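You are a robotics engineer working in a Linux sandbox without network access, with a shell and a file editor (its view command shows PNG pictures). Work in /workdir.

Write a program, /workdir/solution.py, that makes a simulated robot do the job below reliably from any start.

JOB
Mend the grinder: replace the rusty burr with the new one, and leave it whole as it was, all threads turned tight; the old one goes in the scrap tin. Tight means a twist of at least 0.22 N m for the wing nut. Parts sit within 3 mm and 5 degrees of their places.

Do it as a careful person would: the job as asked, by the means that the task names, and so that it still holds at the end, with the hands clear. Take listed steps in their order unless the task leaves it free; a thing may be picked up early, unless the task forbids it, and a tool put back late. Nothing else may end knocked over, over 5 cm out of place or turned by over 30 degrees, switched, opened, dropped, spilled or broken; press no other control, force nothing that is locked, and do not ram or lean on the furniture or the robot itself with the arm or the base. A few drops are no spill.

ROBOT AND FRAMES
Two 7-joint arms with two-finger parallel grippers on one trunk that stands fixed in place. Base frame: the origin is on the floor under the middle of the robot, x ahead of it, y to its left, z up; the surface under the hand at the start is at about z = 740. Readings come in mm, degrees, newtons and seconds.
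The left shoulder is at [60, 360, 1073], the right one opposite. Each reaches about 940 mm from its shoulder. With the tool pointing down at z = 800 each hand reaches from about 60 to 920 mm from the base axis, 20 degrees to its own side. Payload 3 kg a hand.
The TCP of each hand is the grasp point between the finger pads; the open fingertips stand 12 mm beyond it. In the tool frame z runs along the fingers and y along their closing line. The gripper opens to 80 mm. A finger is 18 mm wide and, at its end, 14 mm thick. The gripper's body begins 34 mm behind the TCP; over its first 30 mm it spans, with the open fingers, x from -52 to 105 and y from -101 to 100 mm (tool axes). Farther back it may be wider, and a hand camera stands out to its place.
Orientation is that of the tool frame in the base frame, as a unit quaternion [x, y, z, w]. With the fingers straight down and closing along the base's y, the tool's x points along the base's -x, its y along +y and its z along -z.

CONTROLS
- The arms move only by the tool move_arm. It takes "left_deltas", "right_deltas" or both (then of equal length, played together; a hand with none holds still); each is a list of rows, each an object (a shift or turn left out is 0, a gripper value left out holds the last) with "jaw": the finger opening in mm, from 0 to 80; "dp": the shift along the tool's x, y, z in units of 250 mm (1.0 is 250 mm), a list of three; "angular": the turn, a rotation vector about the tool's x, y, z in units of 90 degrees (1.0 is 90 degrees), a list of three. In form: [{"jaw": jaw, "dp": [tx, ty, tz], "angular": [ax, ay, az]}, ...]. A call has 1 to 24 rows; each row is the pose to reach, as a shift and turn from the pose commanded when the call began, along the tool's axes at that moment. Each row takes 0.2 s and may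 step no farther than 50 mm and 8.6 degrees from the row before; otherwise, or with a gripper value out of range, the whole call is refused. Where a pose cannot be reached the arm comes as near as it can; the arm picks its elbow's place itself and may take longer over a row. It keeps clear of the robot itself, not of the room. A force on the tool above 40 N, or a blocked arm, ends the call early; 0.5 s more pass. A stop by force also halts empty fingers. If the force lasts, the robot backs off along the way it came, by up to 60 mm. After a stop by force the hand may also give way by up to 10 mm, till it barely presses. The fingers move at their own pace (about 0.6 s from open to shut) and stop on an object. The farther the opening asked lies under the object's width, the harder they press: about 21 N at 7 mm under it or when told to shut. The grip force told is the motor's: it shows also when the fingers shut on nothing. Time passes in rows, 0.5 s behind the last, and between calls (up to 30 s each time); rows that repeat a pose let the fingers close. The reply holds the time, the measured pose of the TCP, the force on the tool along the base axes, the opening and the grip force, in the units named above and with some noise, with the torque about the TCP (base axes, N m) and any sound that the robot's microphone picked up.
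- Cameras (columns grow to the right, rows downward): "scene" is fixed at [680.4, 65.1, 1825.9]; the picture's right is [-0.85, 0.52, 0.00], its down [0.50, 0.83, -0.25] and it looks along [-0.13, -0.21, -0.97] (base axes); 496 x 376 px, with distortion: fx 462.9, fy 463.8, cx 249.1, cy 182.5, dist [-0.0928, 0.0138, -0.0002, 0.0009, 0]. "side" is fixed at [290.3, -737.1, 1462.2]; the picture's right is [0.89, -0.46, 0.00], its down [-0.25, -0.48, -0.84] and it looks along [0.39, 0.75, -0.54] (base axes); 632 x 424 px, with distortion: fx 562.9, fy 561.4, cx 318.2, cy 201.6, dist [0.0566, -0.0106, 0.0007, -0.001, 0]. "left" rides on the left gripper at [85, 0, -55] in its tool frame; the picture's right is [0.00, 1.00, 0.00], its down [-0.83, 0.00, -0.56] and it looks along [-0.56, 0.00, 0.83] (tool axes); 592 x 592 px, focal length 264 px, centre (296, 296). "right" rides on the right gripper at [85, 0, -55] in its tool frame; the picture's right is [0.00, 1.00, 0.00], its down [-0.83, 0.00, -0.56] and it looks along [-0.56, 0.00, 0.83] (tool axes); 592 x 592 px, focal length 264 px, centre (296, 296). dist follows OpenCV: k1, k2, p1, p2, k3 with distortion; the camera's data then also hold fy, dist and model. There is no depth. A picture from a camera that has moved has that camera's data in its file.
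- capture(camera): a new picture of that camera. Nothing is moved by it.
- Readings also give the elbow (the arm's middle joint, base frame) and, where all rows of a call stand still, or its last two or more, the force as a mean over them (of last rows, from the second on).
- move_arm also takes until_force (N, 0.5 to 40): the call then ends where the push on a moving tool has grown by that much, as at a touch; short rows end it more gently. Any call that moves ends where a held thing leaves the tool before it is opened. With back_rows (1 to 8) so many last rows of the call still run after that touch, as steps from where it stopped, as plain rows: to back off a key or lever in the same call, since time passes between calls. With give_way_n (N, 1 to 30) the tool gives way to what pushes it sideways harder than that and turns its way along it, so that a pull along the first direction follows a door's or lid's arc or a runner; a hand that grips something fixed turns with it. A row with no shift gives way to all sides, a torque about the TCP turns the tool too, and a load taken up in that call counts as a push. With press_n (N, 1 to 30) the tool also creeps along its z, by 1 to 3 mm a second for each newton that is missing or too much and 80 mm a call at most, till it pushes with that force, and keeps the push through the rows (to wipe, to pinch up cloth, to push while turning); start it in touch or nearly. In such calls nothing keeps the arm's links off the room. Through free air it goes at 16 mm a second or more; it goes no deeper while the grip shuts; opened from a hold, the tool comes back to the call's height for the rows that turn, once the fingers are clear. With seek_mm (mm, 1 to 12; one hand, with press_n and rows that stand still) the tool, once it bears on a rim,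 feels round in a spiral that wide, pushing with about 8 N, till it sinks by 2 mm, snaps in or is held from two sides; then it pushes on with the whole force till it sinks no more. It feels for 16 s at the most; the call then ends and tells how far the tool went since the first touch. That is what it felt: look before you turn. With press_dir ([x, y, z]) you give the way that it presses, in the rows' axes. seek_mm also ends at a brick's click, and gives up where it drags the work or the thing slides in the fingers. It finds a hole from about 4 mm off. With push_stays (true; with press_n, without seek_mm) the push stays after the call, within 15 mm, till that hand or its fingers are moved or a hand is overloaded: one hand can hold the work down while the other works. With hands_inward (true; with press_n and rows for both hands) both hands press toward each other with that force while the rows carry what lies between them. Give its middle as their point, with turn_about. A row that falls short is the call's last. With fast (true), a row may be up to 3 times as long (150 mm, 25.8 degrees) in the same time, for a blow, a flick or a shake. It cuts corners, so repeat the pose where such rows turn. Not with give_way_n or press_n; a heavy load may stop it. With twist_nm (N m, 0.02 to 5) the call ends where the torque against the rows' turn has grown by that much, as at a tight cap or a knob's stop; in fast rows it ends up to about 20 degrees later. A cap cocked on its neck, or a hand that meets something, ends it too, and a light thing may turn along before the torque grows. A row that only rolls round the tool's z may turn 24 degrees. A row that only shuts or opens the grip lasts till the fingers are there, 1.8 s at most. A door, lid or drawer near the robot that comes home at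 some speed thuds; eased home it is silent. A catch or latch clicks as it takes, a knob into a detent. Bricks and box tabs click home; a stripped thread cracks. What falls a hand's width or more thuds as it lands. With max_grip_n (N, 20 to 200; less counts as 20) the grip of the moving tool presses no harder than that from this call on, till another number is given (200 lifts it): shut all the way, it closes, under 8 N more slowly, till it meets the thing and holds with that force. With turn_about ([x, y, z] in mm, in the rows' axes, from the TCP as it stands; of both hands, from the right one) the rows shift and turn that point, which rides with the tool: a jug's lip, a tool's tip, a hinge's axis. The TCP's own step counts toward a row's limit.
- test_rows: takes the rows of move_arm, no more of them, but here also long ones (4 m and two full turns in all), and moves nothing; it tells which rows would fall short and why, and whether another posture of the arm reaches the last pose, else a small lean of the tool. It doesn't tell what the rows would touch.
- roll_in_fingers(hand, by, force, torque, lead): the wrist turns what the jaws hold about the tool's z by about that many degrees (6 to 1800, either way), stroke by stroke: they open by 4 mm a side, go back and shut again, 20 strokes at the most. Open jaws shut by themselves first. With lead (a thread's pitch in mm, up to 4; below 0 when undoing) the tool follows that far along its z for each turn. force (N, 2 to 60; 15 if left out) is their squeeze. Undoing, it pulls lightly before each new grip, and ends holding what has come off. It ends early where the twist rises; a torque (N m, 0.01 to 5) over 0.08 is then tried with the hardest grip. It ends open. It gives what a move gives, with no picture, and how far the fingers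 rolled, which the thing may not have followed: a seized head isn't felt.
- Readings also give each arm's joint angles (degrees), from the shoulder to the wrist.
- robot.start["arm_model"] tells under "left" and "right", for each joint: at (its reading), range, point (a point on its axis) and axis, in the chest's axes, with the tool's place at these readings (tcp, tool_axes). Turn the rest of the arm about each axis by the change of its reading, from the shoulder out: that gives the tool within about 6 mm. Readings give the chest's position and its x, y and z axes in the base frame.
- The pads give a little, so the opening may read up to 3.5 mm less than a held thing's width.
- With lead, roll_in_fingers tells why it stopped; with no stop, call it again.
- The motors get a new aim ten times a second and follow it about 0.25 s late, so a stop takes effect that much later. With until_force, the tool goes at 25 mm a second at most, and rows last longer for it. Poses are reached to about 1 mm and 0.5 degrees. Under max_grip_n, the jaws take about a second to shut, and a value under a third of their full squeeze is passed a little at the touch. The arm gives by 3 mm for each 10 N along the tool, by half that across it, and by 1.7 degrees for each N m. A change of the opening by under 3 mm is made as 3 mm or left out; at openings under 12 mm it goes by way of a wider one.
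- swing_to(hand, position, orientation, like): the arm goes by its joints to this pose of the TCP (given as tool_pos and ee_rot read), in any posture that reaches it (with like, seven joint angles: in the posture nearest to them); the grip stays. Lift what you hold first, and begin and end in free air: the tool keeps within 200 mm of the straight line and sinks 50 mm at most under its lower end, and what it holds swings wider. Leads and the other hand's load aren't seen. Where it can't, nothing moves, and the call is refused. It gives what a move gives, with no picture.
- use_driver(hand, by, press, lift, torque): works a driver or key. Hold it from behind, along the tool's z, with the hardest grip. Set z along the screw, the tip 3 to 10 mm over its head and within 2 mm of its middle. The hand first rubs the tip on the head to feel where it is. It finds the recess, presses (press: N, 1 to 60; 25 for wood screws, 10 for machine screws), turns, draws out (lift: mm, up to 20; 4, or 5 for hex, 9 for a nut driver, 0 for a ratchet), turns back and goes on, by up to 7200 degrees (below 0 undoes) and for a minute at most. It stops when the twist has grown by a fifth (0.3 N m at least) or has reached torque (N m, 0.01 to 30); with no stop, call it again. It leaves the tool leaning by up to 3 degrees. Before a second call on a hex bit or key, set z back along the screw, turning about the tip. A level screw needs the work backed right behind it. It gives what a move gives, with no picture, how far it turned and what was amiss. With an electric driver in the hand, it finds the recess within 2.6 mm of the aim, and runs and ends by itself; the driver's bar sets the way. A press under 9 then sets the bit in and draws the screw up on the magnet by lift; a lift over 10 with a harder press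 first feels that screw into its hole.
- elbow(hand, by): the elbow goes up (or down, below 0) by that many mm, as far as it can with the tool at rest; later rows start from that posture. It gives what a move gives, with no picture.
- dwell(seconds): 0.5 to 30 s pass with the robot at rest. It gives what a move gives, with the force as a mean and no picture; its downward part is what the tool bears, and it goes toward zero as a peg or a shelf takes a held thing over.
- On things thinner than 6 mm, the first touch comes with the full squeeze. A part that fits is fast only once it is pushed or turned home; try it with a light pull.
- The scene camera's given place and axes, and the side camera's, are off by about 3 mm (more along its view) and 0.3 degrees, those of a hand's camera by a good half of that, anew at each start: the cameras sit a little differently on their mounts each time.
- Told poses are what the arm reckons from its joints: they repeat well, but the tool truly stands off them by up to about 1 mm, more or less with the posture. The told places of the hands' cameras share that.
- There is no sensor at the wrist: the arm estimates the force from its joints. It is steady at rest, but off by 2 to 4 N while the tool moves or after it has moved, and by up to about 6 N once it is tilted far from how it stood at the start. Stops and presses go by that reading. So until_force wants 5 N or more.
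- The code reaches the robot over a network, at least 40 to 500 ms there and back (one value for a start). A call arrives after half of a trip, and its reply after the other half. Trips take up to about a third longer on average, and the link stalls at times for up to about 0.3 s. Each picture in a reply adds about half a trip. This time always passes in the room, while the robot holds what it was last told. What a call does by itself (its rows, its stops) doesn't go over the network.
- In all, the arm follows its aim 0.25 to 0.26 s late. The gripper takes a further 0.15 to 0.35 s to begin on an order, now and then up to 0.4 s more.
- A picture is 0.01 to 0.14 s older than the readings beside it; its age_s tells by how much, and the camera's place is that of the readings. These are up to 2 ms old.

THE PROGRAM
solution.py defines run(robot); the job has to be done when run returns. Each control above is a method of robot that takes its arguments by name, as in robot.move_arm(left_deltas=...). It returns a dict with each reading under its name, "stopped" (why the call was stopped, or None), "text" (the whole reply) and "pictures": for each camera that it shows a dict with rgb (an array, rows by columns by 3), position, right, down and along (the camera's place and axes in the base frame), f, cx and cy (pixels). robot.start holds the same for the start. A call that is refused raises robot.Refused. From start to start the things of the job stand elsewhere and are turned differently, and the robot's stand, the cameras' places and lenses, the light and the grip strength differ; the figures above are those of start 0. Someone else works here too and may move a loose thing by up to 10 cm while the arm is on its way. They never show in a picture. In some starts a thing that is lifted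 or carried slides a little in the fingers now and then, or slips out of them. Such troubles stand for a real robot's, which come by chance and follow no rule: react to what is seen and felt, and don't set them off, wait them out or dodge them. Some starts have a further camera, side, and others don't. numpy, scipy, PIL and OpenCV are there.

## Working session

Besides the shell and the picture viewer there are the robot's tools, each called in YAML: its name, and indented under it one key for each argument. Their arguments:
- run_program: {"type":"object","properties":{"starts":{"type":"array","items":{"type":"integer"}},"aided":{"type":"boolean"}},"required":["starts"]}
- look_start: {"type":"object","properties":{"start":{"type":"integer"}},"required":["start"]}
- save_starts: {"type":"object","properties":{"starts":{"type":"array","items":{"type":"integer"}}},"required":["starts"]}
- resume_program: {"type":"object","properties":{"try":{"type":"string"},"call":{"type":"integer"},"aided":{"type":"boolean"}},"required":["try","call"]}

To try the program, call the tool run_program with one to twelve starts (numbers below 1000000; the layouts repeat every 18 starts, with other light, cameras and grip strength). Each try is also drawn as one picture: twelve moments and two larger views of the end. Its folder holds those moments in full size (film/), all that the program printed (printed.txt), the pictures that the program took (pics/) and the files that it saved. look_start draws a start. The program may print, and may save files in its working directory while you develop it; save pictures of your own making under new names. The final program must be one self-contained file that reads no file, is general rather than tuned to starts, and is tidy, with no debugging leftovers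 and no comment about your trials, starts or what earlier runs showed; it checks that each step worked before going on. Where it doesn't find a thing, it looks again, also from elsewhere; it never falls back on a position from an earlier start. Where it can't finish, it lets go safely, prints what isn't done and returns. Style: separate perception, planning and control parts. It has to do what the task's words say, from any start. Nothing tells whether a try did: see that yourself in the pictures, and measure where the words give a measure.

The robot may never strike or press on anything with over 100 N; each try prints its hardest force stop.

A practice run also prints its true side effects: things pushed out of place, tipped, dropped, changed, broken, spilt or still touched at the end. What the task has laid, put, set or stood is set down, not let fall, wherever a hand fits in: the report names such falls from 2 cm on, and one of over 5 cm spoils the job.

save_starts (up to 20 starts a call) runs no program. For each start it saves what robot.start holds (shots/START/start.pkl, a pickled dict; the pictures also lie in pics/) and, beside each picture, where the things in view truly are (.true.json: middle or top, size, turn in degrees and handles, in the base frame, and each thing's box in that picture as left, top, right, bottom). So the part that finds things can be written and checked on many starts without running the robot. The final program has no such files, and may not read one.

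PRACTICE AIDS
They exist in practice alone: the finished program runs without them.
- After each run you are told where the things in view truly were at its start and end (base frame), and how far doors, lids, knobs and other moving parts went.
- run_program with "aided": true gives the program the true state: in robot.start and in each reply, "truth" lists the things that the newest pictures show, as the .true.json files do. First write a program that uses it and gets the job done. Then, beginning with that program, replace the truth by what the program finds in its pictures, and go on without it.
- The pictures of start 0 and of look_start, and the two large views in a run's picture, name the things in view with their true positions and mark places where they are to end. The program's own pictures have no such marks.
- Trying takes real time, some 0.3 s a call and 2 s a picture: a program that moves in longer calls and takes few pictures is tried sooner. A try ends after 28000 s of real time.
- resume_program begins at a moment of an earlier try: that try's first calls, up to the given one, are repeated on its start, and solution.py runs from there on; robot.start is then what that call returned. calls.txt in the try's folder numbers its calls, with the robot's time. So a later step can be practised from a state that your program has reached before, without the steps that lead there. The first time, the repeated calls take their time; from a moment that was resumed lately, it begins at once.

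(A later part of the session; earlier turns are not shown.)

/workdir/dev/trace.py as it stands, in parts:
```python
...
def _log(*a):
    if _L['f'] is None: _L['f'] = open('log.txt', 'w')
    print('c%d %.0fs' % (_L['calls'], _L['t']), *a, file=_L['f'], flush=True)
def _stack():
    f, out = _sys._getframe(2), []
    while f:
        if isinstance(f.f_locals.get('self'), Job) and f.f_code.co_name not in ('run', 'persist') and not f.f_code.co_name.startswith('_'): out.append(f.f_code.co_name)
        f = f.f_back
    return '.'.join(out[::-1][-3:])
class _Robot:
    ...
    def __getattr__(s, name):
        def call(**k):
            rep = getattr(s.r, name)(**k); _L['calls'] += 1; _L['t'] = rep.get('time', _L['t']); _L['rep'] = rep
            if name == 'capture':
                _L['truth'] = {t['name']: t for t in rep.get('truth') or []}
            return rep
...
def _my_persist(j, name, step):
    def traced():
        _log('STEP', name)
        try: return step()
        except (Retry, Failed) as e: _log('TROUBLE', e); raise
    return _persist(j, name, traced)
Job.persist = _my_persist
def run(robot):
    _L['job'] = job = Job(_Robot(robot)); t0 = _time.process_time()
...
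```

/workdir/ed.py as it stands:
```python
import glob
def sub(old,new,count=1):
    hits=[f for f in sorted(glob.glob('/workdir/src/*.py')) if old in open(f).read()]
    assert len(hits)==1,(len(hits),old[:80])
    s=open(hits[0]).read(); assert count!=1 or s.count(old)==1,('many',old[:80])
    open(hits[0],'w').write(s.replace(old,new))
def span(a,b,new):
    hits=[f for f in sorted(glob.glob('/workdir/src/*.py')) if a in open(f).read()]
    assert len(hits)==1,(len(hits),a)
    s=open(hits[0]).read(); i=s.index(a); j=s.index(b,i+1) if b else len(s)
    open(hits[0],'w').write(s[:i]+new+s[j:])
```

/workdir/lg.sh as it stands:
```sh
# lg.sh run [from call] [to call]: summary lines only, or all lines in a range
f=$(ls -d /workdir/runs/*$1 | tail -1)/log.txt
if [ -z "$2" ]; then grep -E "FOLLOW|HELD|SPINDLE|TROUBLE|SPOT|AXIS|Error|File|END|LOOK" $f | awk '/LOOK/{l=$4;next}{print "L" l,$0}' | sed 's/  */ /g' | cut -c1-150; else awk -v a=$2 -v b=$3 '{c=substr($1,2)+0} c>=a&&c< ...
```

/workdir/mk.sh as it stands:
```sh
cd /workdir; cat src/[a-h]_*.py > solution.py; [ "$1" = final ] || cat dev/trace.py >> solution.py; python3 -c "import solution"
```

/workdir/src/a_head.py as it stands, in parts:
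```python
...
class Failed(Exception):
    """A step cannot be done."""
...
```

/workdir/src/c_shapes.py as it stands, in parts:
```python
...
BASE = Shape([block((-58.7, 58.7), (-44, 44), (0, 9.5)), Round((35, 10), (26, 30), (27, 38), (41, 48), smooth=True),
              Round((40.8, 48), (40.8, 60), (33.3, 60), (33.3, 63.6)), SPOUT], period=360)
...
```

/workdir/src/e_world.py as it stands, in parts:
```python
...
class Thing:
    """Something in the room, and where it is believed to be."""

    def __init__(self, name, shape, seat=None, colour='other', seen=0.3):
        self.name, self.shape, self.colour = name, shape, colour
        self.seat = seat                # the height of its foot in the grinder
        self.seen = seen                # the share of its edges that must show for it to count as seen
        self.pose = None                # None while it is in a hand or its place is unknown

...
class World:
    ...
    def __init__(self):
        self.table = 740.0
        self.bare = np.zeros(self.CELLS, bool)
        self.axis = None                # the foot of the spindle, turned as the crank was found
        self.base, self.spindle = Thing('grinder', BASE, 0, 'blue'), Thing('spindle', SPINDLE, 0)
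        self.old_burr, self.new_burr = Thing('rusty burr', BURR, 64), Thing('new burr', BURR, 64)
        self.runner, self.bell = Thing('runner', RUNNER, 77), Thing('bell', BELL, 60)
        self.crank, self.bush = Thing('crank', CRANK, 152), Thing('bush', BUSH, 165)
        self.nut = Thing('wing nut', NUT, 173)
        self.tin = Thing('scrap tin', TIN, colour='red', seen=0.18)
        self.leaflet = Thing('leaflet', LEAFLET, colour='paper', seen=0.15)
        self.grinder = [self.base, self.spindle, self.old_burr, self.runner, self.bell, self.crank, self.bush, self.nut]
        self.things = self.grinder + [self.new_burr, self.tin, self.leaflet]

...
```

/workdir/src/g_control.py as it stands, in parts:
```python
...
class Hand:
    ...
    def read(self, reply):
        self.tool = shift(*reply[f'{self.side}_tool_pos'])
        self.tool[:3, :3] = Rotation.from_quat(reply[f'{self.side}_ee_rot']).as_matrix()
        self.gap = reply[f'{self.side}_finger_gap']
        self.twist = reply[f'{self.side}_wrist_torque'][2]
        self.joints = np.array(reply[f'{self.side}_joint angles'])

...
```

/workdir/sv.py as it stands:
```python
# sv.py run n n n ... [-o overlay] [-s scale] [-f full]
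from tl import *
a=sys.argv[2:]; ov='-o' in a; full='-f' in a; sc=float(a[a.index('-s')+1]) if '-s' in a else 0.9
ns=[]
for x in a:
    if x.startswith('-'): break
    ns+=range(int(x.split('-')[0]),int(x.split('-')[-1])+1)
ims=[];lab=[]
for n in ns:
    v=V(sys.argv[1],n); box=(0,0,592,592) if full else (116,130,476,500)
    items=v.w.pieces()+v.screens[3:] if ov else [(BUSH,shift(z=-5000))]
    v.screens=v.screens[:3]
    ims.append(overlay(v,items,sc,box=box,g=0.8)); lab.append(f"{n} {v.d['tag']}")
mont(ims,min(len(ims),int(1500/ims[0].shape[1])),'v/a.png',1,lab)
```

```bash
cd /workdir; sh lg.sh 015_start0 62 73; sh lg.sh 015_start1 | head -70 | tail -62
```

```text
c62 158s take.unscrew.shut r [ 670.9 -189.5 944.2] y36 l0 e [-0. 0.3 0.5] gap 45.4 F [ 0.3 -0.8 1.3] Tz -0.08 
c63 161s fetch.take.unscrew r [ 670.3 -190.1 944.5] y217 l0 e [-0.6 -0.3 0. ] gap 45.4 F [-6.2 -0.8 1.2] Tz 0.11 
c64 162s take.unscrew.nut_is_free r [ 671. -189.7 947.9] y217 l0 e [0.1 0.1 0.4] gap 45.4 F [-0.6 -0.1 -0.5] Tz 0.02 {'until_force': 20} 
c65 165s park.fetch.take r [ 670.8 -189.7 956.6] y217 l0 e [-0.1 0.1 0.6] gap 45.4 F [ 0. -0.9 -1.1] Tz 0.01 {'until_force': 14} 
c66 166s park.lay.travel r [ 671. -190.1 1008. ] y217 l0 e [ 0.1 -0.3 0.5] gap 45.4 F [ 1.7 0.9 -0.7] Tz -0.16 
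c69 179s park.lay.travel r [ 669. -419.5 792.3] y0 l0 e [-1. 0.4 -0.2] gap 45.4 F [ 1.1 -0.5 0.4] Tz 0.01 
c70 179s LOOK 8
c70 179s HELD wing nut [0.43, 0.41] [ 1. -0.1 -0.2] [-0.1 0.2 0.2] err [-0. 0.4 0.4] tyaw 97 ttilt 0
c71 181s TROUBLE the wing nut slipped out of the fingers
c71 181s STEP take off the wing nut
c72 183s fetch.find.travel r [ 670.6 -420. 917. ] y0 l0 e [-0.2 0.1 -0.1] gap 13.4 F [0.7 0.8 1.4] Tz -0.13 
c73 185s fetch.find.travel r [ 581. -189.9 980.8] y-0 l0 e [ 0.1 -0.1 0. ] gap 80.0 F [ 1.6 0. -0.3] Tz 0.01 
L7 c17 51s FOLLOW wing nut True 0.73 [ 720.1 -189.7 912.2] y-90.2 t0.0 err [ 0.1 0.3 -0.9] tyaw -90 ttilt 0
L8 c68 183s HELD wing nut [0.48, 0.53] [-1. 0.2 1.6] [ 0.8 -0.8 -0.7] err [ 0.7 -0.1 -1.7] tyaw 94 ttilt 0
L9 c73 193s FOLLOW wing nut True 0.61 [549.3 -39.7 738.9] y-87.4 t0.0 err [ 0.3 -0.7 -1.2] tyaw 93 ttilt 0
L10 c76 200s FOLLOW bush True 0.67 [ 719. -189.2 905.5] y-90.1 t0.0 err [-1. -0.2 0.5] tyaw -89 ttilt 3
L11 c89 226s HELD bush [0.49, 0.6] [-0.2 -0. 0.8] [ 0.2 -3.8 0.1] err [ 0.7 -0. -1.3] tyaw -179 ttilt 3
L12 c95 236s FOLLOW bush True 0.65 [ 630.1 -399.5 738.8] y0.3 t0.0 err [ 0.1 0.5 -1.2] tyaw -179 ttilt 0
L13 c98 243s FOLLOW crank True 0.73 [ 719.4 -190. 891.9] y-90.1 t3.5 err [-1. -0.2 -0.6] tyaw -90 ttilt 5
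L14 c110 268s HELD crank [0.56, 0.56] [ 0.6 -0. -0.1] [-0.3 0.6 -0.2] err [ 0. -0.4 -1.1] tyaw -90 ttilt 1
L15 c117 280s FOLLOW crank True 0.58 [ 731. -539.3 738.8] y-90.6 t0.0 err [-0.3 -0.1 -0.7] tyaw -90 ttilt 0
L16 c121 292s FOLLOW bell True 0.78 [ 719. -189.6 800. ] y-91.0 t0.0 err [-1. 0.4 0. ] tyaw -90 ttilt 0
L17 c132 318s HELD bell [0.77, 0.74] [-0.3 -0.1 -0. ] [-0.1 -0.4 0.4] err [-1. -0.2 0.3] tyaw -44 ttilt 0
L18 c140 332s FOLLOW bell True 0.69 [448.7 100.3 740.2] y147.7 t0.0 err [-1.3 -0.7 0.2] tyaw -44 ttilt 0
L19 c143 339s FOLLOW runner True 0.7 [ 719.9 -189.6 816.5] y-90.0 t0.0 err [-1.1 0.4 -0.5] tyaw -90 ttilt 0
L20 c154 365s HELD runner [0.67, 0.68] [-0.6 -0. 2. ] [-0.1 0.1 -0.1] err [-0.2 0.1 -1.5] tyaw -180 ttilt 0
L21 c160 376s FOLLOW runner True 0.68 [ 570.3 -620.1 738.6] y-0.1 t0.0 err [ 0.3 0.9 -1.4] tyaw -180 ttilt 0
L22 c164 396s FOLLOW rusty burr True 0.65 [ 719.6 -189.4 804.3] y-90.1 t0.0 err [-0.4 0.6 -0.2] tyaw -90 ttilt 0
L23 c180 428s HELD rusty burr [0.21, 0.64] [ 5. -0. 4.2] [-0.3 5.8 -0.1] err [-1.2 -0.1 0.1] tyaw -48 ttilt 7
L23 c180 428s FOLLOW bell True 0.71 [449.1 100.2 740. ] y145.7 t0.0 err [-0.9 -0.8 0. ] tyaw -44 ttilt 0
L24 c186 440s FOLLOW rusty burr True 0.73 [450. 99.8 822.2] y145.2 t0.0 err [ 0. -0.2 0.7] tyaw -50 ttilt 0
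L25 c189 447s FOLLOW rusty burr True 0.81 [449.8 100.2 821. ] y145.1 t0.0 err [-0.2 0.2 -0.5] tyaw -50 ttilt 0
L26 c191 449s FOLLOW rusty burr True 0.83 [449.7 100.3 820.9] y145.1 t0.0 err [-0.3 0.3 -0.6] tyaw -50 ttilt 0
L27 c198 466s HELD rusty burr [0.64, 0.65] [ 0. -0.1 -0.3] [-0.3 0.1 0.3] err [-1. 0.2 -0.7] tyaw -48 ttilt 0
L27 c198 466s FOLLOW scrap tin True 0.33 [659.6 110.8 738.1] y87.1 t0.0 
L28 c206 480s FOLLOW rusty burr True 0.73 [658.3 110.6 743.1] y102.4 t0.0 err [-0.7 -0.4 -0.4] tyaw -48 ttilt 0
L29 c209 487s FOLLOW new burr True 0.71 [672.9 -58. 739.5] y0.0 t0.0 err [-0.1 0. 0. ] tyaw -116 ttilt 0
L30 c211 489s FOLLOW new burr True 0.73 [672.8 -58. 739.7] y0.0 t0.0 err [-0.2 0. 0.2] tyaw -116 ttilt 0
L31 c221 510s HELD new burr [0.75, 0.87] [ 0.1 -0. 0.8] [-0.2 -0.1 0. ] err [-0.5 0.1 -0.4] tyaw -91 ttilt 0
L31 c221 510s FOLLOW bell True 0.73 [448.9 100.5 739.7] y145.7 t0.0 err [-1.1 -0.5 -0.3] tyaw -44 ttilt 0
L32 c229 524s FOLLOW new burr True 0.85 [449.4 99.9 821.2] y85.7 t0.0 err [-0.6 -0.1 -0.3] tyaw -106 ttilt 0
L33 c232 532s FOLLOW new burr True 0.79 [449.1 99.5 822.1] y85.7 t0.0 err [-0.9 -0.5 0.6] tyaw -106 ttilt 0
L34 c234 534s FOLLOW new burr True 0.74 [449.2 99.5 822.1] y85.7 t0.0 err [-0.8 -0.5 0.6] tyaw -106 ttilt 0
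L36 c246 559s SPINDLE 0.62 [-0.29, 0.67, -0.28]
L36 c246 559s HELD new burr [0.71, 0.71] [-0.1 0.1 0.4] [-0.3 0.2 0.1] err [-0.4 0.5 -0.3] tyaw -147 ttilt 0
L37 c248 562s HELD new burr [0.71, 0.71] [-0.2 0.1 0.5] [-0.3 0.2 0.1] err [-0.6 0.2 -0.2] tyaw -147 ttilt 0
L38 c259 584s FOLLOW new burr True 0.7 [ 719.2 -188.5 804.9] y104.8 t0.0 err [-0.8 0.5 0.4] tyaw -147 ttilt 0
L39 c263 593s FOLLOW runner True 0.69 [ 570.3 -620. 738.2] y-0.5 t0.0 err [ 0.3 1. -1.8] tyaw -180 ttilt 0
L40 c265 596s FOLLOW runner True 0.66 [ 570.2 -620.1 738.1] y0.0 t0.0 err [ 0.2 0.9 -1.9] tyaw -180 ttilt 0
L42 c275 619s SPINDLE 0.59 [0.02, 0.68, -0.31]
L42 c275 619s HELD runner [0.61, 0.62] [0.3 0. 0.2] [ 0. 0.5 -0. ] err [ 0. 1.1 -1.1] tyaw -90 ttilt 0
L43 c277 622s HELD runner [0.62, 0.62] [0.2 0. 0.2] [-0. 0.5 -0. ] err [-0.5 0.7 -1.4] tyaw -90 ttilt 0
L44 c287 643s FOLLOW runner True 0.66 [ 719.9 -189.5 816.2] y89.3 t0.0 err [-1.1 0.5 -0.8] tyaw -90 ttilt 0
L45 c289 650s FOLLOW bell True 0.74 [448.8 100.4 740.2] y148.3 t0.0 err [-1.2 -0.6 0.2] tyaw -44 ttilt 0
L46 c291 652s FOLLOW bell True 0.65 [448.7 100.4 740. ] y147.7 t0.0 err [-1.3 -0.6 -0. ] tyaw -44 ttilt 0
L46 c297 667s TROUBLE the bell slipped out of the fingers
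L47 c300 675s FOLLOW bell False 0.06 [448.7 100.4 740. ] y147.7 t0.0 err [ 33.7 121.4 4. ] tyaw -9 ttilt 105
L47 c300 675s SPOT bell [0.19, 0.22, 0.26] None 
L48 c302 680s FOLLOW bell False 0.1 [448.7 100.4 740. ] y147.7 t0.0 err [ 33.7 121.4 4. ] tyaw -9 ttilt 105
L48 c302 680s SPOT bell [0.19, 0.23, 0.16] None 
L49 c304 683s FOLLOW bell False 0.05 [448.7 100.4 740. ] y147.7 t0.0 err [ 33.7 121.4 4. ] tyaw -9 ttilt 105
L49 c304 683s SPOT bell [0.23, 0.14, 0.12] None 
L50 c306 686s FOLLOW bell False 0.06 [448.7 100.4 740. ] y147.7 t0.0 err [ 33.7 121.4 4. ] tyaw -9 ttilt 105
L50 c306 686s SPOT bell [0.19, 0.19, 0.17] None 
L51 c308 690s FOLLOW bell False 0.04 [448.7 100.4 740. ] y147.7 t0.0 err [ 33.7 121.4 4. ] tyaw -9 ttilt 105
L51 c308 690s SPOT bell [0.26, 0.2, 0.17] None 
L52 c310 693s FOLLOW bell False 0.06 [448.7 100.4 740. ] y147.7 t0.0 err [ 33.7 121.4 4. ] tyaw -9 ttilt 105
L52 c310 693s SPOT bell [0.24, 0.19, 0.14] None 
L53 c312 698s FOLLOW bell False 0.0 [448.7 100.4 740. ] y147.7 t0.0 err [ 33.7 121.4 4. ] tyaw -9 ttilt 105
L53 c312 698s SPOT bell [0.17, 0.21, 0.15] None 
L53 c312 698s TROUBLE the bell is not to be found
L54 c314 704s FOLLOW bell False 0.06 [448.7 100.4 740. ] y147.7 t0.0 err [ 33.7 121.4 4. ] tyaw -9 ttilt 105
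L54 c314 704s SPOT bell [0.21, 0.16, 0.18] None 
L55 c316 708s FOLLOW bell False 0.0 [448.7 100.4 740. ] y147.7 t0.0 err [ 33.7 121.4 4. ] tyaw -9 ttilt 105
```

```bash
cd /workdir; sh lg.sh 015_start0 72 76;  sh lg.sh 015_start1 291 299; sed -n '69,73p' runs/015_start0/calls.txt; sed -n '294,299p' runs/015_start1/calls.txt; python3 sv.py 015_start1 46-49 -f -s 0.63
```

```text
c72 183s fetch.find.travel r [ 670.6 -420. 917. ] y0 l0 e [-0.2 0.1 -0.1] gap 13.4 F [0.7 0.8 1.4] Tz -0.13 
c73 185s fetch.find.travel r [ 581. -189.9 980.8] y-0 l0 e [ 0.1 -0.1 0. ] gap 80.0 F [ 1.6 0. -0.3] Tz 0.01 
c74 185s LOOK 9
c74 185s FOLLOW wing nut False 0.3 [ 670.9 -189.8 913.3] y-90.1 t0.0 err [ 6.9 135.2 173.2] tyaw -68 ttilt 90
c74 185s SPOT wing nut [0.24, 0.31, 0.34] [ 626.3 -101.7 740.8] y167.7 t0.0 err [-37.7 223.3 0.7] tyaw -68 ttilt 90
c74 185s TROUBLE no hand can get at the wing nut
c75 191s withdraw.rest.travel r [ 460.5 -540.3 1112.3] y-0 l0 e [ 0.4 -0.5 -0.7] gap 80.0 F [-0.1 1.1 0. ] Tz 0.07 
c75 191s END cpu 27
c291 652s LOOK 46
c291 652s FOLLOW bell True 0.65 [448.7 100.4 740. ] y147.7 t0.0 err [-1.3 -0.6 -0. ] tyaw -44 ttilt 0
c292 654s fit.fetch.take r [448.8 100. 829.6] y163 l45 e [ 0.1 -0.4 0.6] gap 74.9 F [ 4. -1.5 -2.8] Tz 0.04 
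c293 657s fit.fetch.take r [448.4 100.2 812.5] y163 l45 e [-0.3 -0.2 0.2] gap 74.9 F [ 1.8 -0.3 -1.8] Tz 0.03 {'until_force': 8} 
c294 659s fit.fetch.take r [448.4 100.2 813.5] y163 l45 e [-0.3 -0.2 0.5] gap 74.9 F [ 1.2 -0.2 -1.4] Tz -0.04 
c295 660s fetch.take.shut r [448.5 100.2 813.5] y163 l45 e [-0.2 -0.2 0.5] gap 53.6 F [ 0.8 0.1 -1.1] Tz -0.03 
c296 664s fit.fetch.take r [448.2 100.3 883.2] y163 l45 e [-0.5 -0.1 0.2] gap 53.6 F [ 1.1 0.5 -3.8] Tz -0.14 {'until_force': 14} 
c297 667s TROUBLE the bell slipped out of the fingers
c297 667s STEP fit the bell
c299 675s fetch.find.travel r [358.9 100.5 980.5] y0 l0 e [0.2 0.1 0.4] gap 79.7 F [0.4 2. 2. ] Tz -0.06 
69 179.3 s move_arm
70 179.4 s capture
71 181.0 s move_arm
72 182.9 s move_arm
73 185.3 s move_arm
294 658.7 s move_arm
295 660.5 s move_arm
296 664.5 s move_arm
297 666.8 s move_arm
298 672.0 s move_arm
299 675.0 s move_arm
```

View /workdir/v/a.png

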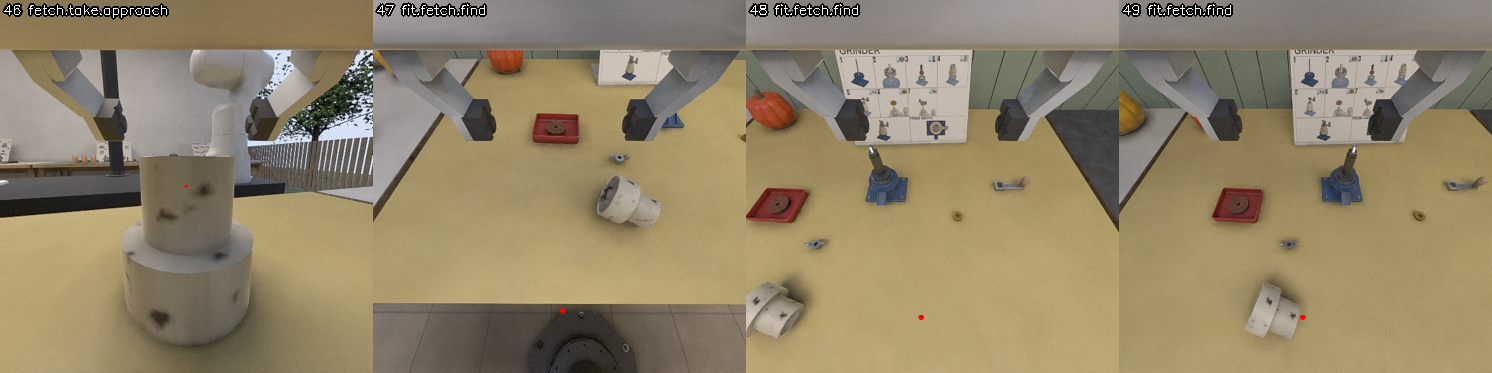

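```bash
cd /workdir; python3 - <<'E'
from ed import *
sub("colour='other', seen=0.3):","colour='other', seen=0.42):")
sub("Thing('grinder', BASE, 0, 'blue')","Thing('grinder', BASE, 0, 'blue', 0.3)")
s=open('dev/trace.py').read()
s=s.replace("""            if name == 'capture':
""","""            if name == 'move_arm' and rep['stopped'] and 'as was asked' not in rep['stopped']: _log('  STOP', _stack(), rep.get('right_tool_pos'), rep['stopped'][:150], [l for l in rep['text'].split('\\n') if 'sound' in l or 'thud' in l])
            if name == 'capture':
""")
s=s.replace("""        except (Retry, Failed) as e: _log('TROUBLE', e); raise""","""        except (Retry, Failed) as e:
            _log('TROUBLE', e)
            if 'not to be found' in str(e): raise Failed('dev stop')
            raise""")
open('dev/trace.py','w').write(s)
E
sh mk.sh; sed -i 's/FOLLOW|HELD/STOP|FOLLOW|HELD/' lg.sh
```

```text
(no output)
```

run_program:
  starts: [2,3,4,5,6,7,8,9]
  aided: true

```text
start 2: the program ran to its end; ended at 209 s after 75 calls; force stops 0; side effects: none; picture: runs/016_start2/film.png
truly, at the start (base frame, mm): burr middle [587.0, -51.0, 746.0], turned 151.0 degrees; grinder runner middle [670.0, -140.0, 861.0], turned -90.0 degrees; grinder bell middle [670.0, -140.0, 841.0], turned -90.0 degrees; grinder crank middle [670.0, -173.0, 916.0], turned -90.0 degrees; brass bush middle [670.0, -140.0, 909.0], turned -90.0 degrees; wing nut middle [670.0, -140.0, 924.0], turned -90.0 degrees; scrap tin top [721.0, 159.0, 744.0], turned -110.0 degrees; scrap tin middle [721.0, 159.0, 752.0], turned -110.0 degrees
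truly, at the end (base frame, mm): burr middle [585.0, -50.0, 746.0], turned 153.0 degrees; grinder runner middle [670.0, -140.0, 861.0], turned -90.0 degrees; grinder bell middle [670.0, -140.0, 841.0], turned -90.0 degrees; grinder crank middle [670.0, -174.0, 915.0], turned -90.0 degrees; brass bush middle [670.0, -140.0, 910.0], turned -90.0 degrees; wing nut middle [721.0, -49.0, 750.0], turned 100.0 degrees; scrap tin top [721.0, 159.0, 744.0], turned -110.0 degrees; folded teal t-shirt middle [522.0, 755.0, 771.0], turned -89.0 degrees; folded teal t-shirt middle [525.0, 760.0, 750.0], turned -91.0 degrees
take off the wing nut: the wing nut slipped out of the fingers
Stopped: no hand can get at the wing nut. Not done: take off the wing nut; take off the bush; take off the crank; take off the bell; take off the runner; put the rusty burr in the tin; fit the new burr; fit the runner; fit the bell; fit the crank; fit the bush; start the wing nut; tighten the wing nut.

start 3: the program ran to its end; ended at 499 s after 203 calls; force stops 0; side effects: none; picture: runs/016_start3/film.png
truly, at the start (base frame, mm): burr middle [660.0, -1.0, 746.0], turned 137.0 degrees; grinder runner middle [670.0, -140.0, 861.0], turned -90.0 degrees; grinder bell middle [670.0, -140.0, 841.0], turned -90.0 degrees; grinder crank middle [670.0, -173.0, 916.0], turned -90.0 degrees; brass bush middle [670.0, -140.0, 909.0], turned -90.0 degrees; wing nut middle [670.0, -140.0, 924.0], turned -90.0 degrees; scrap tin top [669.0, 148.0, 744.0], turned -56.0 degrees; scrap tin middle [669.0, 148.0, 752.0], turned -56.0 degrees
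truly, at the end (base frame, mm): burr middle [660.0, -1.0, 746.0], turned 137.0 degrees; grinder runner middle [631.0, -500.0, 784.0], turned 180.0 degrees; grinder bell middle [490.0, -100.0, 781.0], turned -33.0 degrees; grinder crank middle [410.0, 68.0, 764.0], turned -90.0 degrees; brass bush middle [730.0, -360.0, 744.0], turned -180.0 degrees; wing nut middle [569.0, 60.0, 751.0], turned 91.0 degrees; rusty burr middle [490.0, -101.0, 828.0], turned -57.0 degrees; scrap tin top [669.0, 148.0, 744.0], turned -56.0 degrees; folded teal t-shirt middle [522.0, 755.0, 771.0], turned -89.0 degrees; scrap tin middle [669.0, 148.0, 752.0], turned -56.0 degrees; folded teal t-shirt middle [525.0, 759.0, 750.0], turned -91.0 degrees
put the rusty burr in the tin: the hand was held up on its way
put the rusty burr in the tin: the hand was held up on its way
put the rusty burr in the tin: the hand was held up on its way
put the rusty burr in the tin: the hand was held up on its way
put the rusty burr in the tin: the hand was held up on its way
put the rusty burr in the tin: the hand was held up on its way
Stopped: could not put the rusty burr in the tin. Not done: put the rusty burr in the tin; fit the new burr; fit the runner; fit the bell; fit the crank; fit the bush; start the wing nut; tighten the wing nut.
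lf.hand.arm.shoulder * [1, 1.5, 1] + [400, 0, 40]), jaw=80)
    ~~~~~~~~~~~^^^^^^^^^^^^^^^^^^^^^^^^^^^^^^^^^^^^^^^^^^^^^^^^^^^^^^^^^^^^^^^^^^^^^^^
  File "solution.py", line 998, in travel
    hand.move(down, goal, jaw=jaw)
    ~~~~~~~~~^^^^^^^^^^^^^^^^^^^^^
  File "solution.py", line 911, in move
    raise Retry('the hand was held up on its way')
<run_path>.Retry: the hand was held up on its way

start 4: the program ran to its end; ended at 1113 s after 547 calls; force stops 0; side effects: none; picture: runs/016_start4/film.png
truly, at the start (base frame, mm): burr middle [696.0, -278.0, 746.0], turned 20.0 degrees; grinder runner middle [720.0, -90.0, 861.0], turned -90.0 degrees; grinder bell middle [720.0, -90.0, 841.0], turned -90.0 degrees; grinder crank middle [720.0, -123.0, 916.0], turned -90.0 degrees; brass bush middle [720.0, -90.0, 909.0], turned -90.0 degrees; wing nut middle [720.0, -90.0, 924.0], turned -90.0 degrees; scrap tin top [600.0, 115.0, 744.0], turned 24.0 degrees; scrap tin middle [600.0, 115.0, 752.0], turned 24.0 degrees
truly, at the end (base frame, mm): burr middle [720.0, -90.0, 811.0], turned -18.0 degrees; grinder runner middle [721.0, -89.0, 861.0], turned -104.0 degrees; grinder bell middle [721.0, -90.0, 841.0], turned -81.0 degrees; grinder crank middle [712.0, -123.0, 915.0], turned -104.0 degrees; brass bush middle [729.0, -380.0, 744.0], turned -180.0 degrees; wing nut middle [489.0, 20.0, 751.0], turned 92.0 degrees; rusty burr middle [602.0, 118.0, 750.0], turned -51.0 degrees; scrap tin top [600.0, 115.0, 744.0], turned 24.0 degrees; folded teal t-shirt middle [572.0, 805.0, 771.0], turned -89.0 degrees
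take off the bell: the bell slipped out of the fingers
fit the runner: the runner had been moved
fit the runner: the fingers did not get a proper hold
fit the runner: the fingers did not get a proper hold
fit the crank: the crank is not down on its seat
fit the crank: the crank is not down on its seat
fit the crank: the crank is not down on its seat
fit the crank: the crank is not down on its seat
fit the crank: the crank did not stay where it was put
fit the crank: the crank is not down on its seat
Stopped: could not fit the crank. Not done: fit the crank; fit the bush; start the wing nut; tighten the wing nut.

start 5: the program ran to its end; ended at 999 s after 515 calls; force stops 0; side effects: none; picture: runs/016_start5/film.png
truly, at the start (base frame, mm): burr middle [787.0, -152.0, 746.0], turned 124.0 degrees; grinder runner middle [670.0, -140.0, 861.0], turned -90.0 degrees; grinder bell middle [670.0, -140.0, 841.0], turned -90.0 degrees; grinder crank middle [670.0, -173.0, 916.0], turned -90.0 degrees; brass bush middle [670.0, -140.0, 909.0], turned -90.0 degrees; wing nut middle [670.0, -140.0, 924.0], turned -90.0 degrees; scrap tin top [746.0, 172.0, 744.0], turned -128.0 degrees
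truly, at the end (base frame, mm): burr middle [670.0, -139.0, 811.0], turned 87.0 degrees; grinder runner middle [670.0, -139.0, 861.0], turned -92.0 degrees; grinder bell middle [671.0, -140.0, 841.0], turned -94.0 degrees; grinder crank middle [669.0, -174.0, 915.0], turned -92.0 degrees; brass bush middle [669.0, -381.0, 744.0], turned 180.0 degrees; wing nut middle [570.0, 60.0, 751.0], turned 93.0 degrees; rusty burr middle [748.0, 170.0, 750.0], turned 40.0 degrees; scrap tin top [746.0, 172.0, 744.0], turned -128.0 degrees; folded teal t-shirt middle [522.0, 755.0, 771.0], turned -89.0 degrees; folded teal t-shirt middle [525.0, 759.0, 750.0], turned -91.0 degrees
fit the crank: the crank is not down on its seat
fit the crank: the crank is not down on its seat
fit the crank: the crank is not down on its seat
fit the crank: the crank is not down on its seat
fit the crank: the crank is not down on its seat
fit the crank: the crank is not down on its seat
Stopped: could not fit the crank. Not done: fit the crank; fit the bush; start the wing nut; tighten the wing nut.

start 6: the program ran to its end; ended at 198 s after 60 calls; force stops 0; side effects: none; picture: runs/016_start6/film.png
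truly, at the start (base frame, mm): burr middle [532.0, -215.0, 746.0], turned 25.0 degrees; grinder runner middle [670.0, -190.0, 861.0], turned -90.0 degrees; grinder bell middle [670.0, -190.0, 841.0], turned -90.0 degrees; grinder crank middle [670.0, -223.0, 916.0], turned -90.0 degrees; brass bush middle [670.0, -190.0, 909.0], turned -90.0 degrees; wing nut middle [670.0, -190.0, 924.0], turned -90.0 degrees; scrap tin top [776.0, 107.0, 744.0], turned -89.0 degrees
truly, at the end (base frame, mm): burr middle [532.0, -215.0, 746.0], turned 25.0 degrees; grinder runner middle [670.0, -190.0, 861.0], turned -90.0 degrees; grinder bell middle [670.0, -190.0, 841.0], turned -90.0 degrees; grinder crank middle [670.0, -223.0, 916.0], turned -90.0 degrees; brass bush middle [670.0, -190.0, 909.0], turned -90.0 degrees; wing nut middle [670.0, -190.0, 924.0], turned -90.0 degrees; scrap tin top [776.0, 107.0, 744.0], turned -89.0 degrees; folded teal t-shirt middle [522.0, 705.0, 771.0], turned -89.0 degrees; folded teal t-shirt middle [525.0, 709.0, 750.0], turned -91.0 degrees
measure the grinder: the wing nut is not to be seen
measure the grinder: the wing nut is not to be seen
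measure the grinder: the wing nut is not to be seen
measure the grinder: the wing nut is not to be seen
measure the grinder: the wing nut is not to be seen
measure the grinder: the wing nut is not to be seen
Stopped: could not measure the grinder. Not done: measure the grinder; take off the wing nut; take off the bush; take off the crank; take off the bell; take off the runner; put the rusty burr in the tin; fit the new burr; fit the runner; fit the bell; fit the crank; fit the bush; start the wing nut; tighten the wing nut.

start 7: the program ran to its end; ended at 1027 s after 545 calls; force stops 0; side effects: none; picture: runs/016_start7/film.png
truly, at the start (base frame, mm): burr middle [567.0, -90.0, 746.0], turned 137.0 degrees; grinder runner middle [720.0, -190.0, 861.0], turned -90.0 degrees; grinder bell middle [720.0, -190.0, 841.0], turned -90.0 degrees; grinder crank middle [720.0, -223.0, 916.0], turned -90.0 degrees; brass bush middle [720.0, -190.0, 909.0], turned -90.0 degrees; wing nut middle [720.0, -190.0, 924.0], turned -90.0 degrees; scrap tin top [677.0, 141.0, 744.0], turned -94.0 degrees; scrap tin middle [677.0, 141.0, 752.0], turned -94.0 degrees
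truly, at the end (base frame, mm): burr middle [721.0, -190.0, 811.0], turned 90.0 degrees; grinder runner middle [720.0, -189.0, 861.0], turned -90.0 degrees; grinder bell middle [720.0, -190.0, 841.0], turned -83.0 degrees; grinder crank middle [720.0, -224.0, 915.0], turned -90.0 degrees; brass bush middle [720.0, -190.0, 910.0], turned -74.0 degrees; wing nut middle [628.0, -400.0, 751.0], turned 90.0 degrees; rusty burr middle [680.0, 142.0, 750.0], turned -125.0 degrees; scrap tin top [678.0, 141.0, 744.0], turned -94.0 degrees; folded teal t-shirt middle [572.0, 705.0, 771.0], turned -89.0 degrees; folded teal t-shirt middle [575.0, 709.0, 750.0], turned -91.0 degrees
take off the wing nut: the wing nut slipped out of the fingers
fit the new burr: the new burr had been moved
fit the crank: the crank is not down on its seat
fit the bush: the bush is not down on its seat
fit the bush: the bush is not down on its seat
fit the bush: the bush is not down on its seat
fit the bush: the bush is not down on its seat
fit the bush: the bush is not down on its seat
fit the bush: the bush is not down on its seat
Stopped: could not fit the bush. Not done: fit the bush; start the wing nut; tighten the wing nut.

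start 8: the program ran to its end; ended at 311 s after 130 calls; force stops 0; side effects: none; picture: runs/016_start8/film.png
truly, at the start (base frame, mm): burr middle [626.0, -137.0, 746.0], turned 144.0 degrees; grinder runner middle [720.0, 10.0, 861.0], turned -90.0 degrees; grinder bell middle [720.0, 10.0, 841.0], turned -90.0 degrees; grinder crank middle [720.0, -23.0, 916.0], turned -90.0 degrees; brass bush middle [720.0, 10.0, 909.0], turned -90.0 degrees; wing nut middle [720.0, 10.0, 924.0], turned -90.0 degrees; scrap tin top [661.0, 217.0, 744.0], turned -109.0 degrees
truly, at the end (base frame, mm): burr middle [626.0, -137.0, 746.0], turned 144.0 degrees; grinder runner middle [719.0, 10.0, 861.0], turned -90.0 degrees; grinder bell middle [720.0, 10.0, 841.0], turned -90.0 degrees; grinder crank middle [358.0, 200.0, 754.0], turned 20.0 degrees; brass bush middle [711.0, -221.0, 744.0], turned -90.0 degrees; wing nut middle [532.0, 121.0, 751.0], turned -89.0 degrees; scrap tin top [661.0, 217.0, 744.0], turned -109.0 degrees
take off the crank: the crank slipped out of the fingers
Stopped: dev stop. Not done: take off the crank; take off the bell; take off the runner; put the rusty burr in the tin; fit the new burr; fit the runner; fit the bell; fit the crank; fit the bush; start the wing nut; tighten the wing nut.

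start 9: the program ran to its end; ended at 1098 s after 583 calls; force stops 0; side effects: none; picture: runs/016_start9/film.png
truly, at the start (base frame, mm): burr middle [748.0, 0.0, 746.0], turned -33.0 degrees; grinder runner middle [770.0, -140.0, 861.0], turned -90.0 degrees; grinder bell middle [770.0, -140.0, 841.0], turned -90.0 degrees; grinder crank middle [770.0, -173.0, 916.0], turned -90.0 degrees; brass bush middle [770.0, -140.0, 909.0], turned -90.0 degrees; wing nut middle [770.0, -140.0, 924.0], turned -90.0 degrees; scrap tin top [759.0, 181.0, 744.0], turned -80.0 degrees
truly, at the end (base frame, mm): burr middle [771.0, -140.0, 811.0], turned -47.0 degrees; grinder runner middle [771.0, -139.0, 861.0], turned -93.0 degrees; grinder bell middle [771.0, -140.0, 841.0], turned -93.0 degrees; grinder crank middle [769.0, -173.0, 915.0], turned -93.0 degrees; brass bush middle [770.0, -140.0, 910.0], turned -179.0 degrees; wing nut middle [589.0, -20.0, 751.0], turned 91.0 degrees; rusty burr middle [760.0, 179.0, 750.0], turned -49.0 degrees; scrap tin top [759.0, 181.0, 744.0], turned -80.0 degrees; folded teal t-shirt middle [622.0, 755.0, 771.0], turned -89.0 degrees
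fit the crank: the crank is not down on its seat
fit the crank: the crank is not down on its seat
fit the crank: the crank is not down on its seat
fit the bush: the bush is not down on its seat
fit the bush: the bush is not down on its seat
fit the bush: the bush is not down on its seat
fit the bush: the bush is not down on its seat
fit the bush: the bush is not down on its seat
fit the bush: the bush is not down on its seat
Stopped: could not fit the bush. Not done: fit the bush; start the wing nut; tighten the wing nut.
```

```bash
cd /workdir; ls; wc -l src/*.py; cat mk.sh; cat src/a_head.py src/b_geometry.py
```

```text
data
dev
dm.py
ed.py
hp.py
kin.py
lg.sh
mk.sh
mont.py
mounts.pkl
o1.txt
o2.txt
pics
runs
sheet.py
shots
solution.py
src
start0
summ.py
sv.py
t.out
t.py
t2.py
tl.py
v
vis.py
   24 src/a_head.py
  200 src/b_geometry.py
   41 src/c_shapes.py
  201 src/d_perception.py
  196 src/e_world.py
  191 src/f_planning.py
   91 src/g_control.py
  381 src/h_job.py
 1325 total
cd /workdir; cat src/[a-h]_*.py > solution.py; [ "$1" = final ] || cat dev/trace.py >> solution.py; python3 -c "import solution"
"""Mend the grinder: strip it, put the rusty burr in the scrap tin, fit the new one and rebuild it.

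Lengths are in mm and angles in degrees. A pose is a 4 x 4 matrix in the robot's base frame.
The file has five parts: geometry, perception, planning, control and the job itself.
"""
import itertools
from functools import cached_property, partial
from typing import NamedTuple

import cv2
import numpy as np
from scipy.spatial import ConvexHull
from scipy.spatial.distance import cdist
from scipy.spatial.transform import Rotation


class Failed(Exception):
    """A step cannot be done."""


class Retry(Exception):
    """A step went wrong in a way that another attempt can put right."""


# ======================================================================================
# Geometry: poses, solids and the shapes of the things
# ======================================================================================

def shift(x=0.0, y=0.0, z=0.0):
    pose = np.eye(4)
    pose[:3, 3] = x, y, z
    return pose


def turn(x=0.0, y=0.0, z=0.0):
    """The pose for a rotation vector."""
    pose = np.eye(4)
    pose[:3, :3] = Rotation.from_rotvec([x, y, z], degrees=True).as_matrix()
    return pose


def inverse(pose):
    return np.linalg.inv(pose)


def carry(pose, points):
    return np.asarray(points, float) @ pose[:3, :3].T + pose[:3, 3]


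def placed(pose, position):
    """The same orientation at another position."""
    pose = pose.copy()
    pose[:3, 3] = position
    return pose


def rotation_vector(pose):
    return Rotation.from_matrix(pose[:3, :3]).as_rotvec(degrees=True)


def yaw_of(pose):
    return np.degrees(np.arctan2(pose[1, 0], pose[0, 0]))


def tilt_of(pose):
    return np.degrees(np.arccos(np.clip(pose[2, 2], -1, 1)))


def upright(pose):
    return placed(turn(z=yaw_of(pose)), pose[:3, 3])


def wrap(angle, period=360.0):
    return (angle + period / 2) % period - period / 2


def unit(vectors):
    return vectors / (np.linalg.norm(vectors, axis=-1, keepdims=True) + 1e-12)


def along_line(a, b, spacing):
    """Evenly spaced points between a and b, the ends left out."""
    count = max(1, int(round(np.linalg.norm(np.subtract(b, a)) / spacing)))
    return a + np.outer((np.arange(count) + 0.5) / count, np.subtract(b, a))


class Round:
    """A solid of revolution about z; its profile lists (radius, height) from the foot up."""

    def __init__(self, *profile, at=(0, 0), smooth=False):
        self.radii, self.heights = np.array(profile, float).T
        self.centre = np.array([*at, 0.0])
        self.smooth = smooth
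        self.corners = np.vstack([self.circle(radius, height, 8)[0] for radius, height in profile])

    def holds(self, points, margin):
        x, y, z = np.moveaxis(points - self.centre, -1, 0)
        radius = np.interp(z, self.heights, self.radii) + margin
        return (z > self.heights[0] - margin) & (z < self.heights[-1] + margin) & (np.hypot(x, y) < radius)

    def circle(self, radius, height, spacing):
        angles = np.linspace(0, 2 * np.pi, max(12, int(2 * np.pi * radius / spacing)), endpoint=False)
        cos, sin = np.cos(angles), np.sin(angles)
        return self.centre + np.c_[radius * cos, radius * sin, height + 0 * cos], np.c_[-sin, cos, 0 * cos]

    def edges(self, eye, spacing):
        """The rims and the outline seen from the eye, as pairs of points and their directions."""
        profile = list(zip(self.radii, self.heights))
        found = [] if self.smooth else [self.circle(*rim, spacing) for rim in profile]
        x, y, z = eye - self.centre
        for (r0, z0), (r1, z1) in zip(profile, profile[1:]):
            cosine = (r0 + (r1 - r0) / (z1 - z0) * (z - z0)) / np.hypot(x, y) if z1 > z0 else 1
            if abs(cosine) < 1:
                for angle in np.arctan2(y, x) + np.arccos(cosine) * np.array([-1, 1]):
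                    a, b = ([r * np.cos(angle), r * np.sin(angle), h] for r, h in ((r0, z0), (r1, z1)))
                    points = self.centre + along_line(a, b, spacing)
                    found.append((points, np.tile(unit(np.subtract(b, a)), (len(points), 1))))
        return found

    def skin(self, spacing):
        profile = np.r_[[[0, self.heights[0]]], np.c_[self.radii, self.heights], [[0, self.heights[-1]]]]
        rims = np.vstack([profile[1:-1]] + [along_line(a, b, spacing) for a, b in zip(profile, profile[1:])])
        return np.vstack([self.circle(*rim, spacing)[0] for rim in rims])


class Convex:
    """The convex solid round some corners."""

    def __init__(self, corners):
        self.corners = np.array(corners, float)
        hull = ConvexHull(self.corners)
        self.planes = np.unique(hull.equations.round(6), axis=0)
        self.facets = self.corners[hull.simplices]
        self.creases = [self.corners[np.intersect1d(hull.simplices[a], hull.simplices[b])]
                        for a, others in enumerate(hull.neighbors) for b in others
                        if a < b and hull.equations[a, :3] @ hull.equations[b, :3] < 0.999]

    def holds(self, points, margin):
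        return (points @ self.planes[:, :3].T + self.planes[:, 3] < margin).all(-1)

    def edges(self, eye, spacing):
        lines = [(along_line(a, b, spacing), unit(b - a)) for a, b in self.creases]
        return [(points, np.tile(direction, (len(points), 1))) for points, direction in lines]

    def skin(self, spacing):
        points = np.vstack([self.corners] + [along_line(a, end, spacing / 2) for a, b, c in self.facets
                                             for end in along_line(b, c, spacing / 2)])
        cells = np.unique((points // spacing).astype(int), axis=0, return_index=True)[1]
        return np.vstack([self.corners, points[cells]])


def block(xs, ys, zs):
    return Convex(list(itertools.product(xs, ys, zs)))


def square(side, zs):
    return block((-side / 2, side / 2), (-side / 2, side / 2), zs)


def slab(outline, thickness):
    """An outline in x and z, drawn out along y."""
    return Convex([(x, y, z) for x, z in outline for y in (-thickness / 2, thickness / 2)])


class Shape:
    """Solids with hollows cut out of them. The origin is the middle of the foot."""

    def __init__(self, solids, hollows=(), period=0, grain=6.0):
        self.solids, self.hollows = list(solids), list(hollows)
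        self.period = period            # the turn after which it looks the same; 0 if it is round
        self.grain = grain

    @cached_property
    def skin(self):
        points = np.vstack([solid.skin(self.grain) for solid in self.solids + self.hollows])
        around = np.array(list(itertools.product((-0.6, 0, 0.6), repeat=3)))
        return points[self.holds(points[:, None] + around).any(1)] if self.hollows else points

    @cached_property
    def middle(self):
        return (self.skin.min(0) + self.skin.max(0)) / 2

    @cached_property
    def radius(self):
        return np.linalg.norm(self.skin - self.middle, axis=1).max()

    @cached_property
    def height(self):
        return self.skin[:, 2].max()

    def holds(self, points):
        inside = np.any([solid.holds(points, -0.15) for solid in self.solids], axis=0)
        for hollow in self.hollows:
            inside &= ~hollow.holds(points, 0.15)
        return inside

    def touches(self, points, margin):
        """Whether any of the points is within the margin of the solids."""
        points = points[np.linalg.norm(points - self.middle, axis=1) < self.radius + margin]
        return len(points) > 0 and any(solid.holds(points, margin).any() for solid in self.solids)

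    def edges(self, eye, spacing):
        pieces = [piece for solid in self.solids + self.hollows for piece in solid.edges(eye, spacing)]
        return np.vstack([piece[0] for piece in pieces]), np.vstack([piece[1] for piece in pieces])

    def hides(self, points, eye):
        """Which of the points lie behind the shape as the eye sees them (all in the shape's frame)."""
        rays = unit(eye - points)
        offsets = self.middle - points
        nearest = (offsets * rays).sum(1)
        chord = np.sqrt(np.maximum(self.radius ** 2 - (offsets ** 2).sum(1) + nearest ** 2, 0))
        first = np.maximum(nearest - chord, 0)
        last = np.minimum(nearest + chord, np.linalg.norm(eye - points, axis=1))
        crossing = last > first
        steps = first[crossing, None] + np.outer((last - first)[crossing], np.linspace(0, 1, 48) ** 1.4)
        hidden = np.zeros(len(points), bool)
        hidden[crossing] = self.holds(points[crossing, None] + steps[..., None] * rays[crossing, None]).any(1)
        return hidden




def lowest(shape, pose):
    return min(carry(pose, solid.corners)[:, 2].min() for solid in shape.solids)
```

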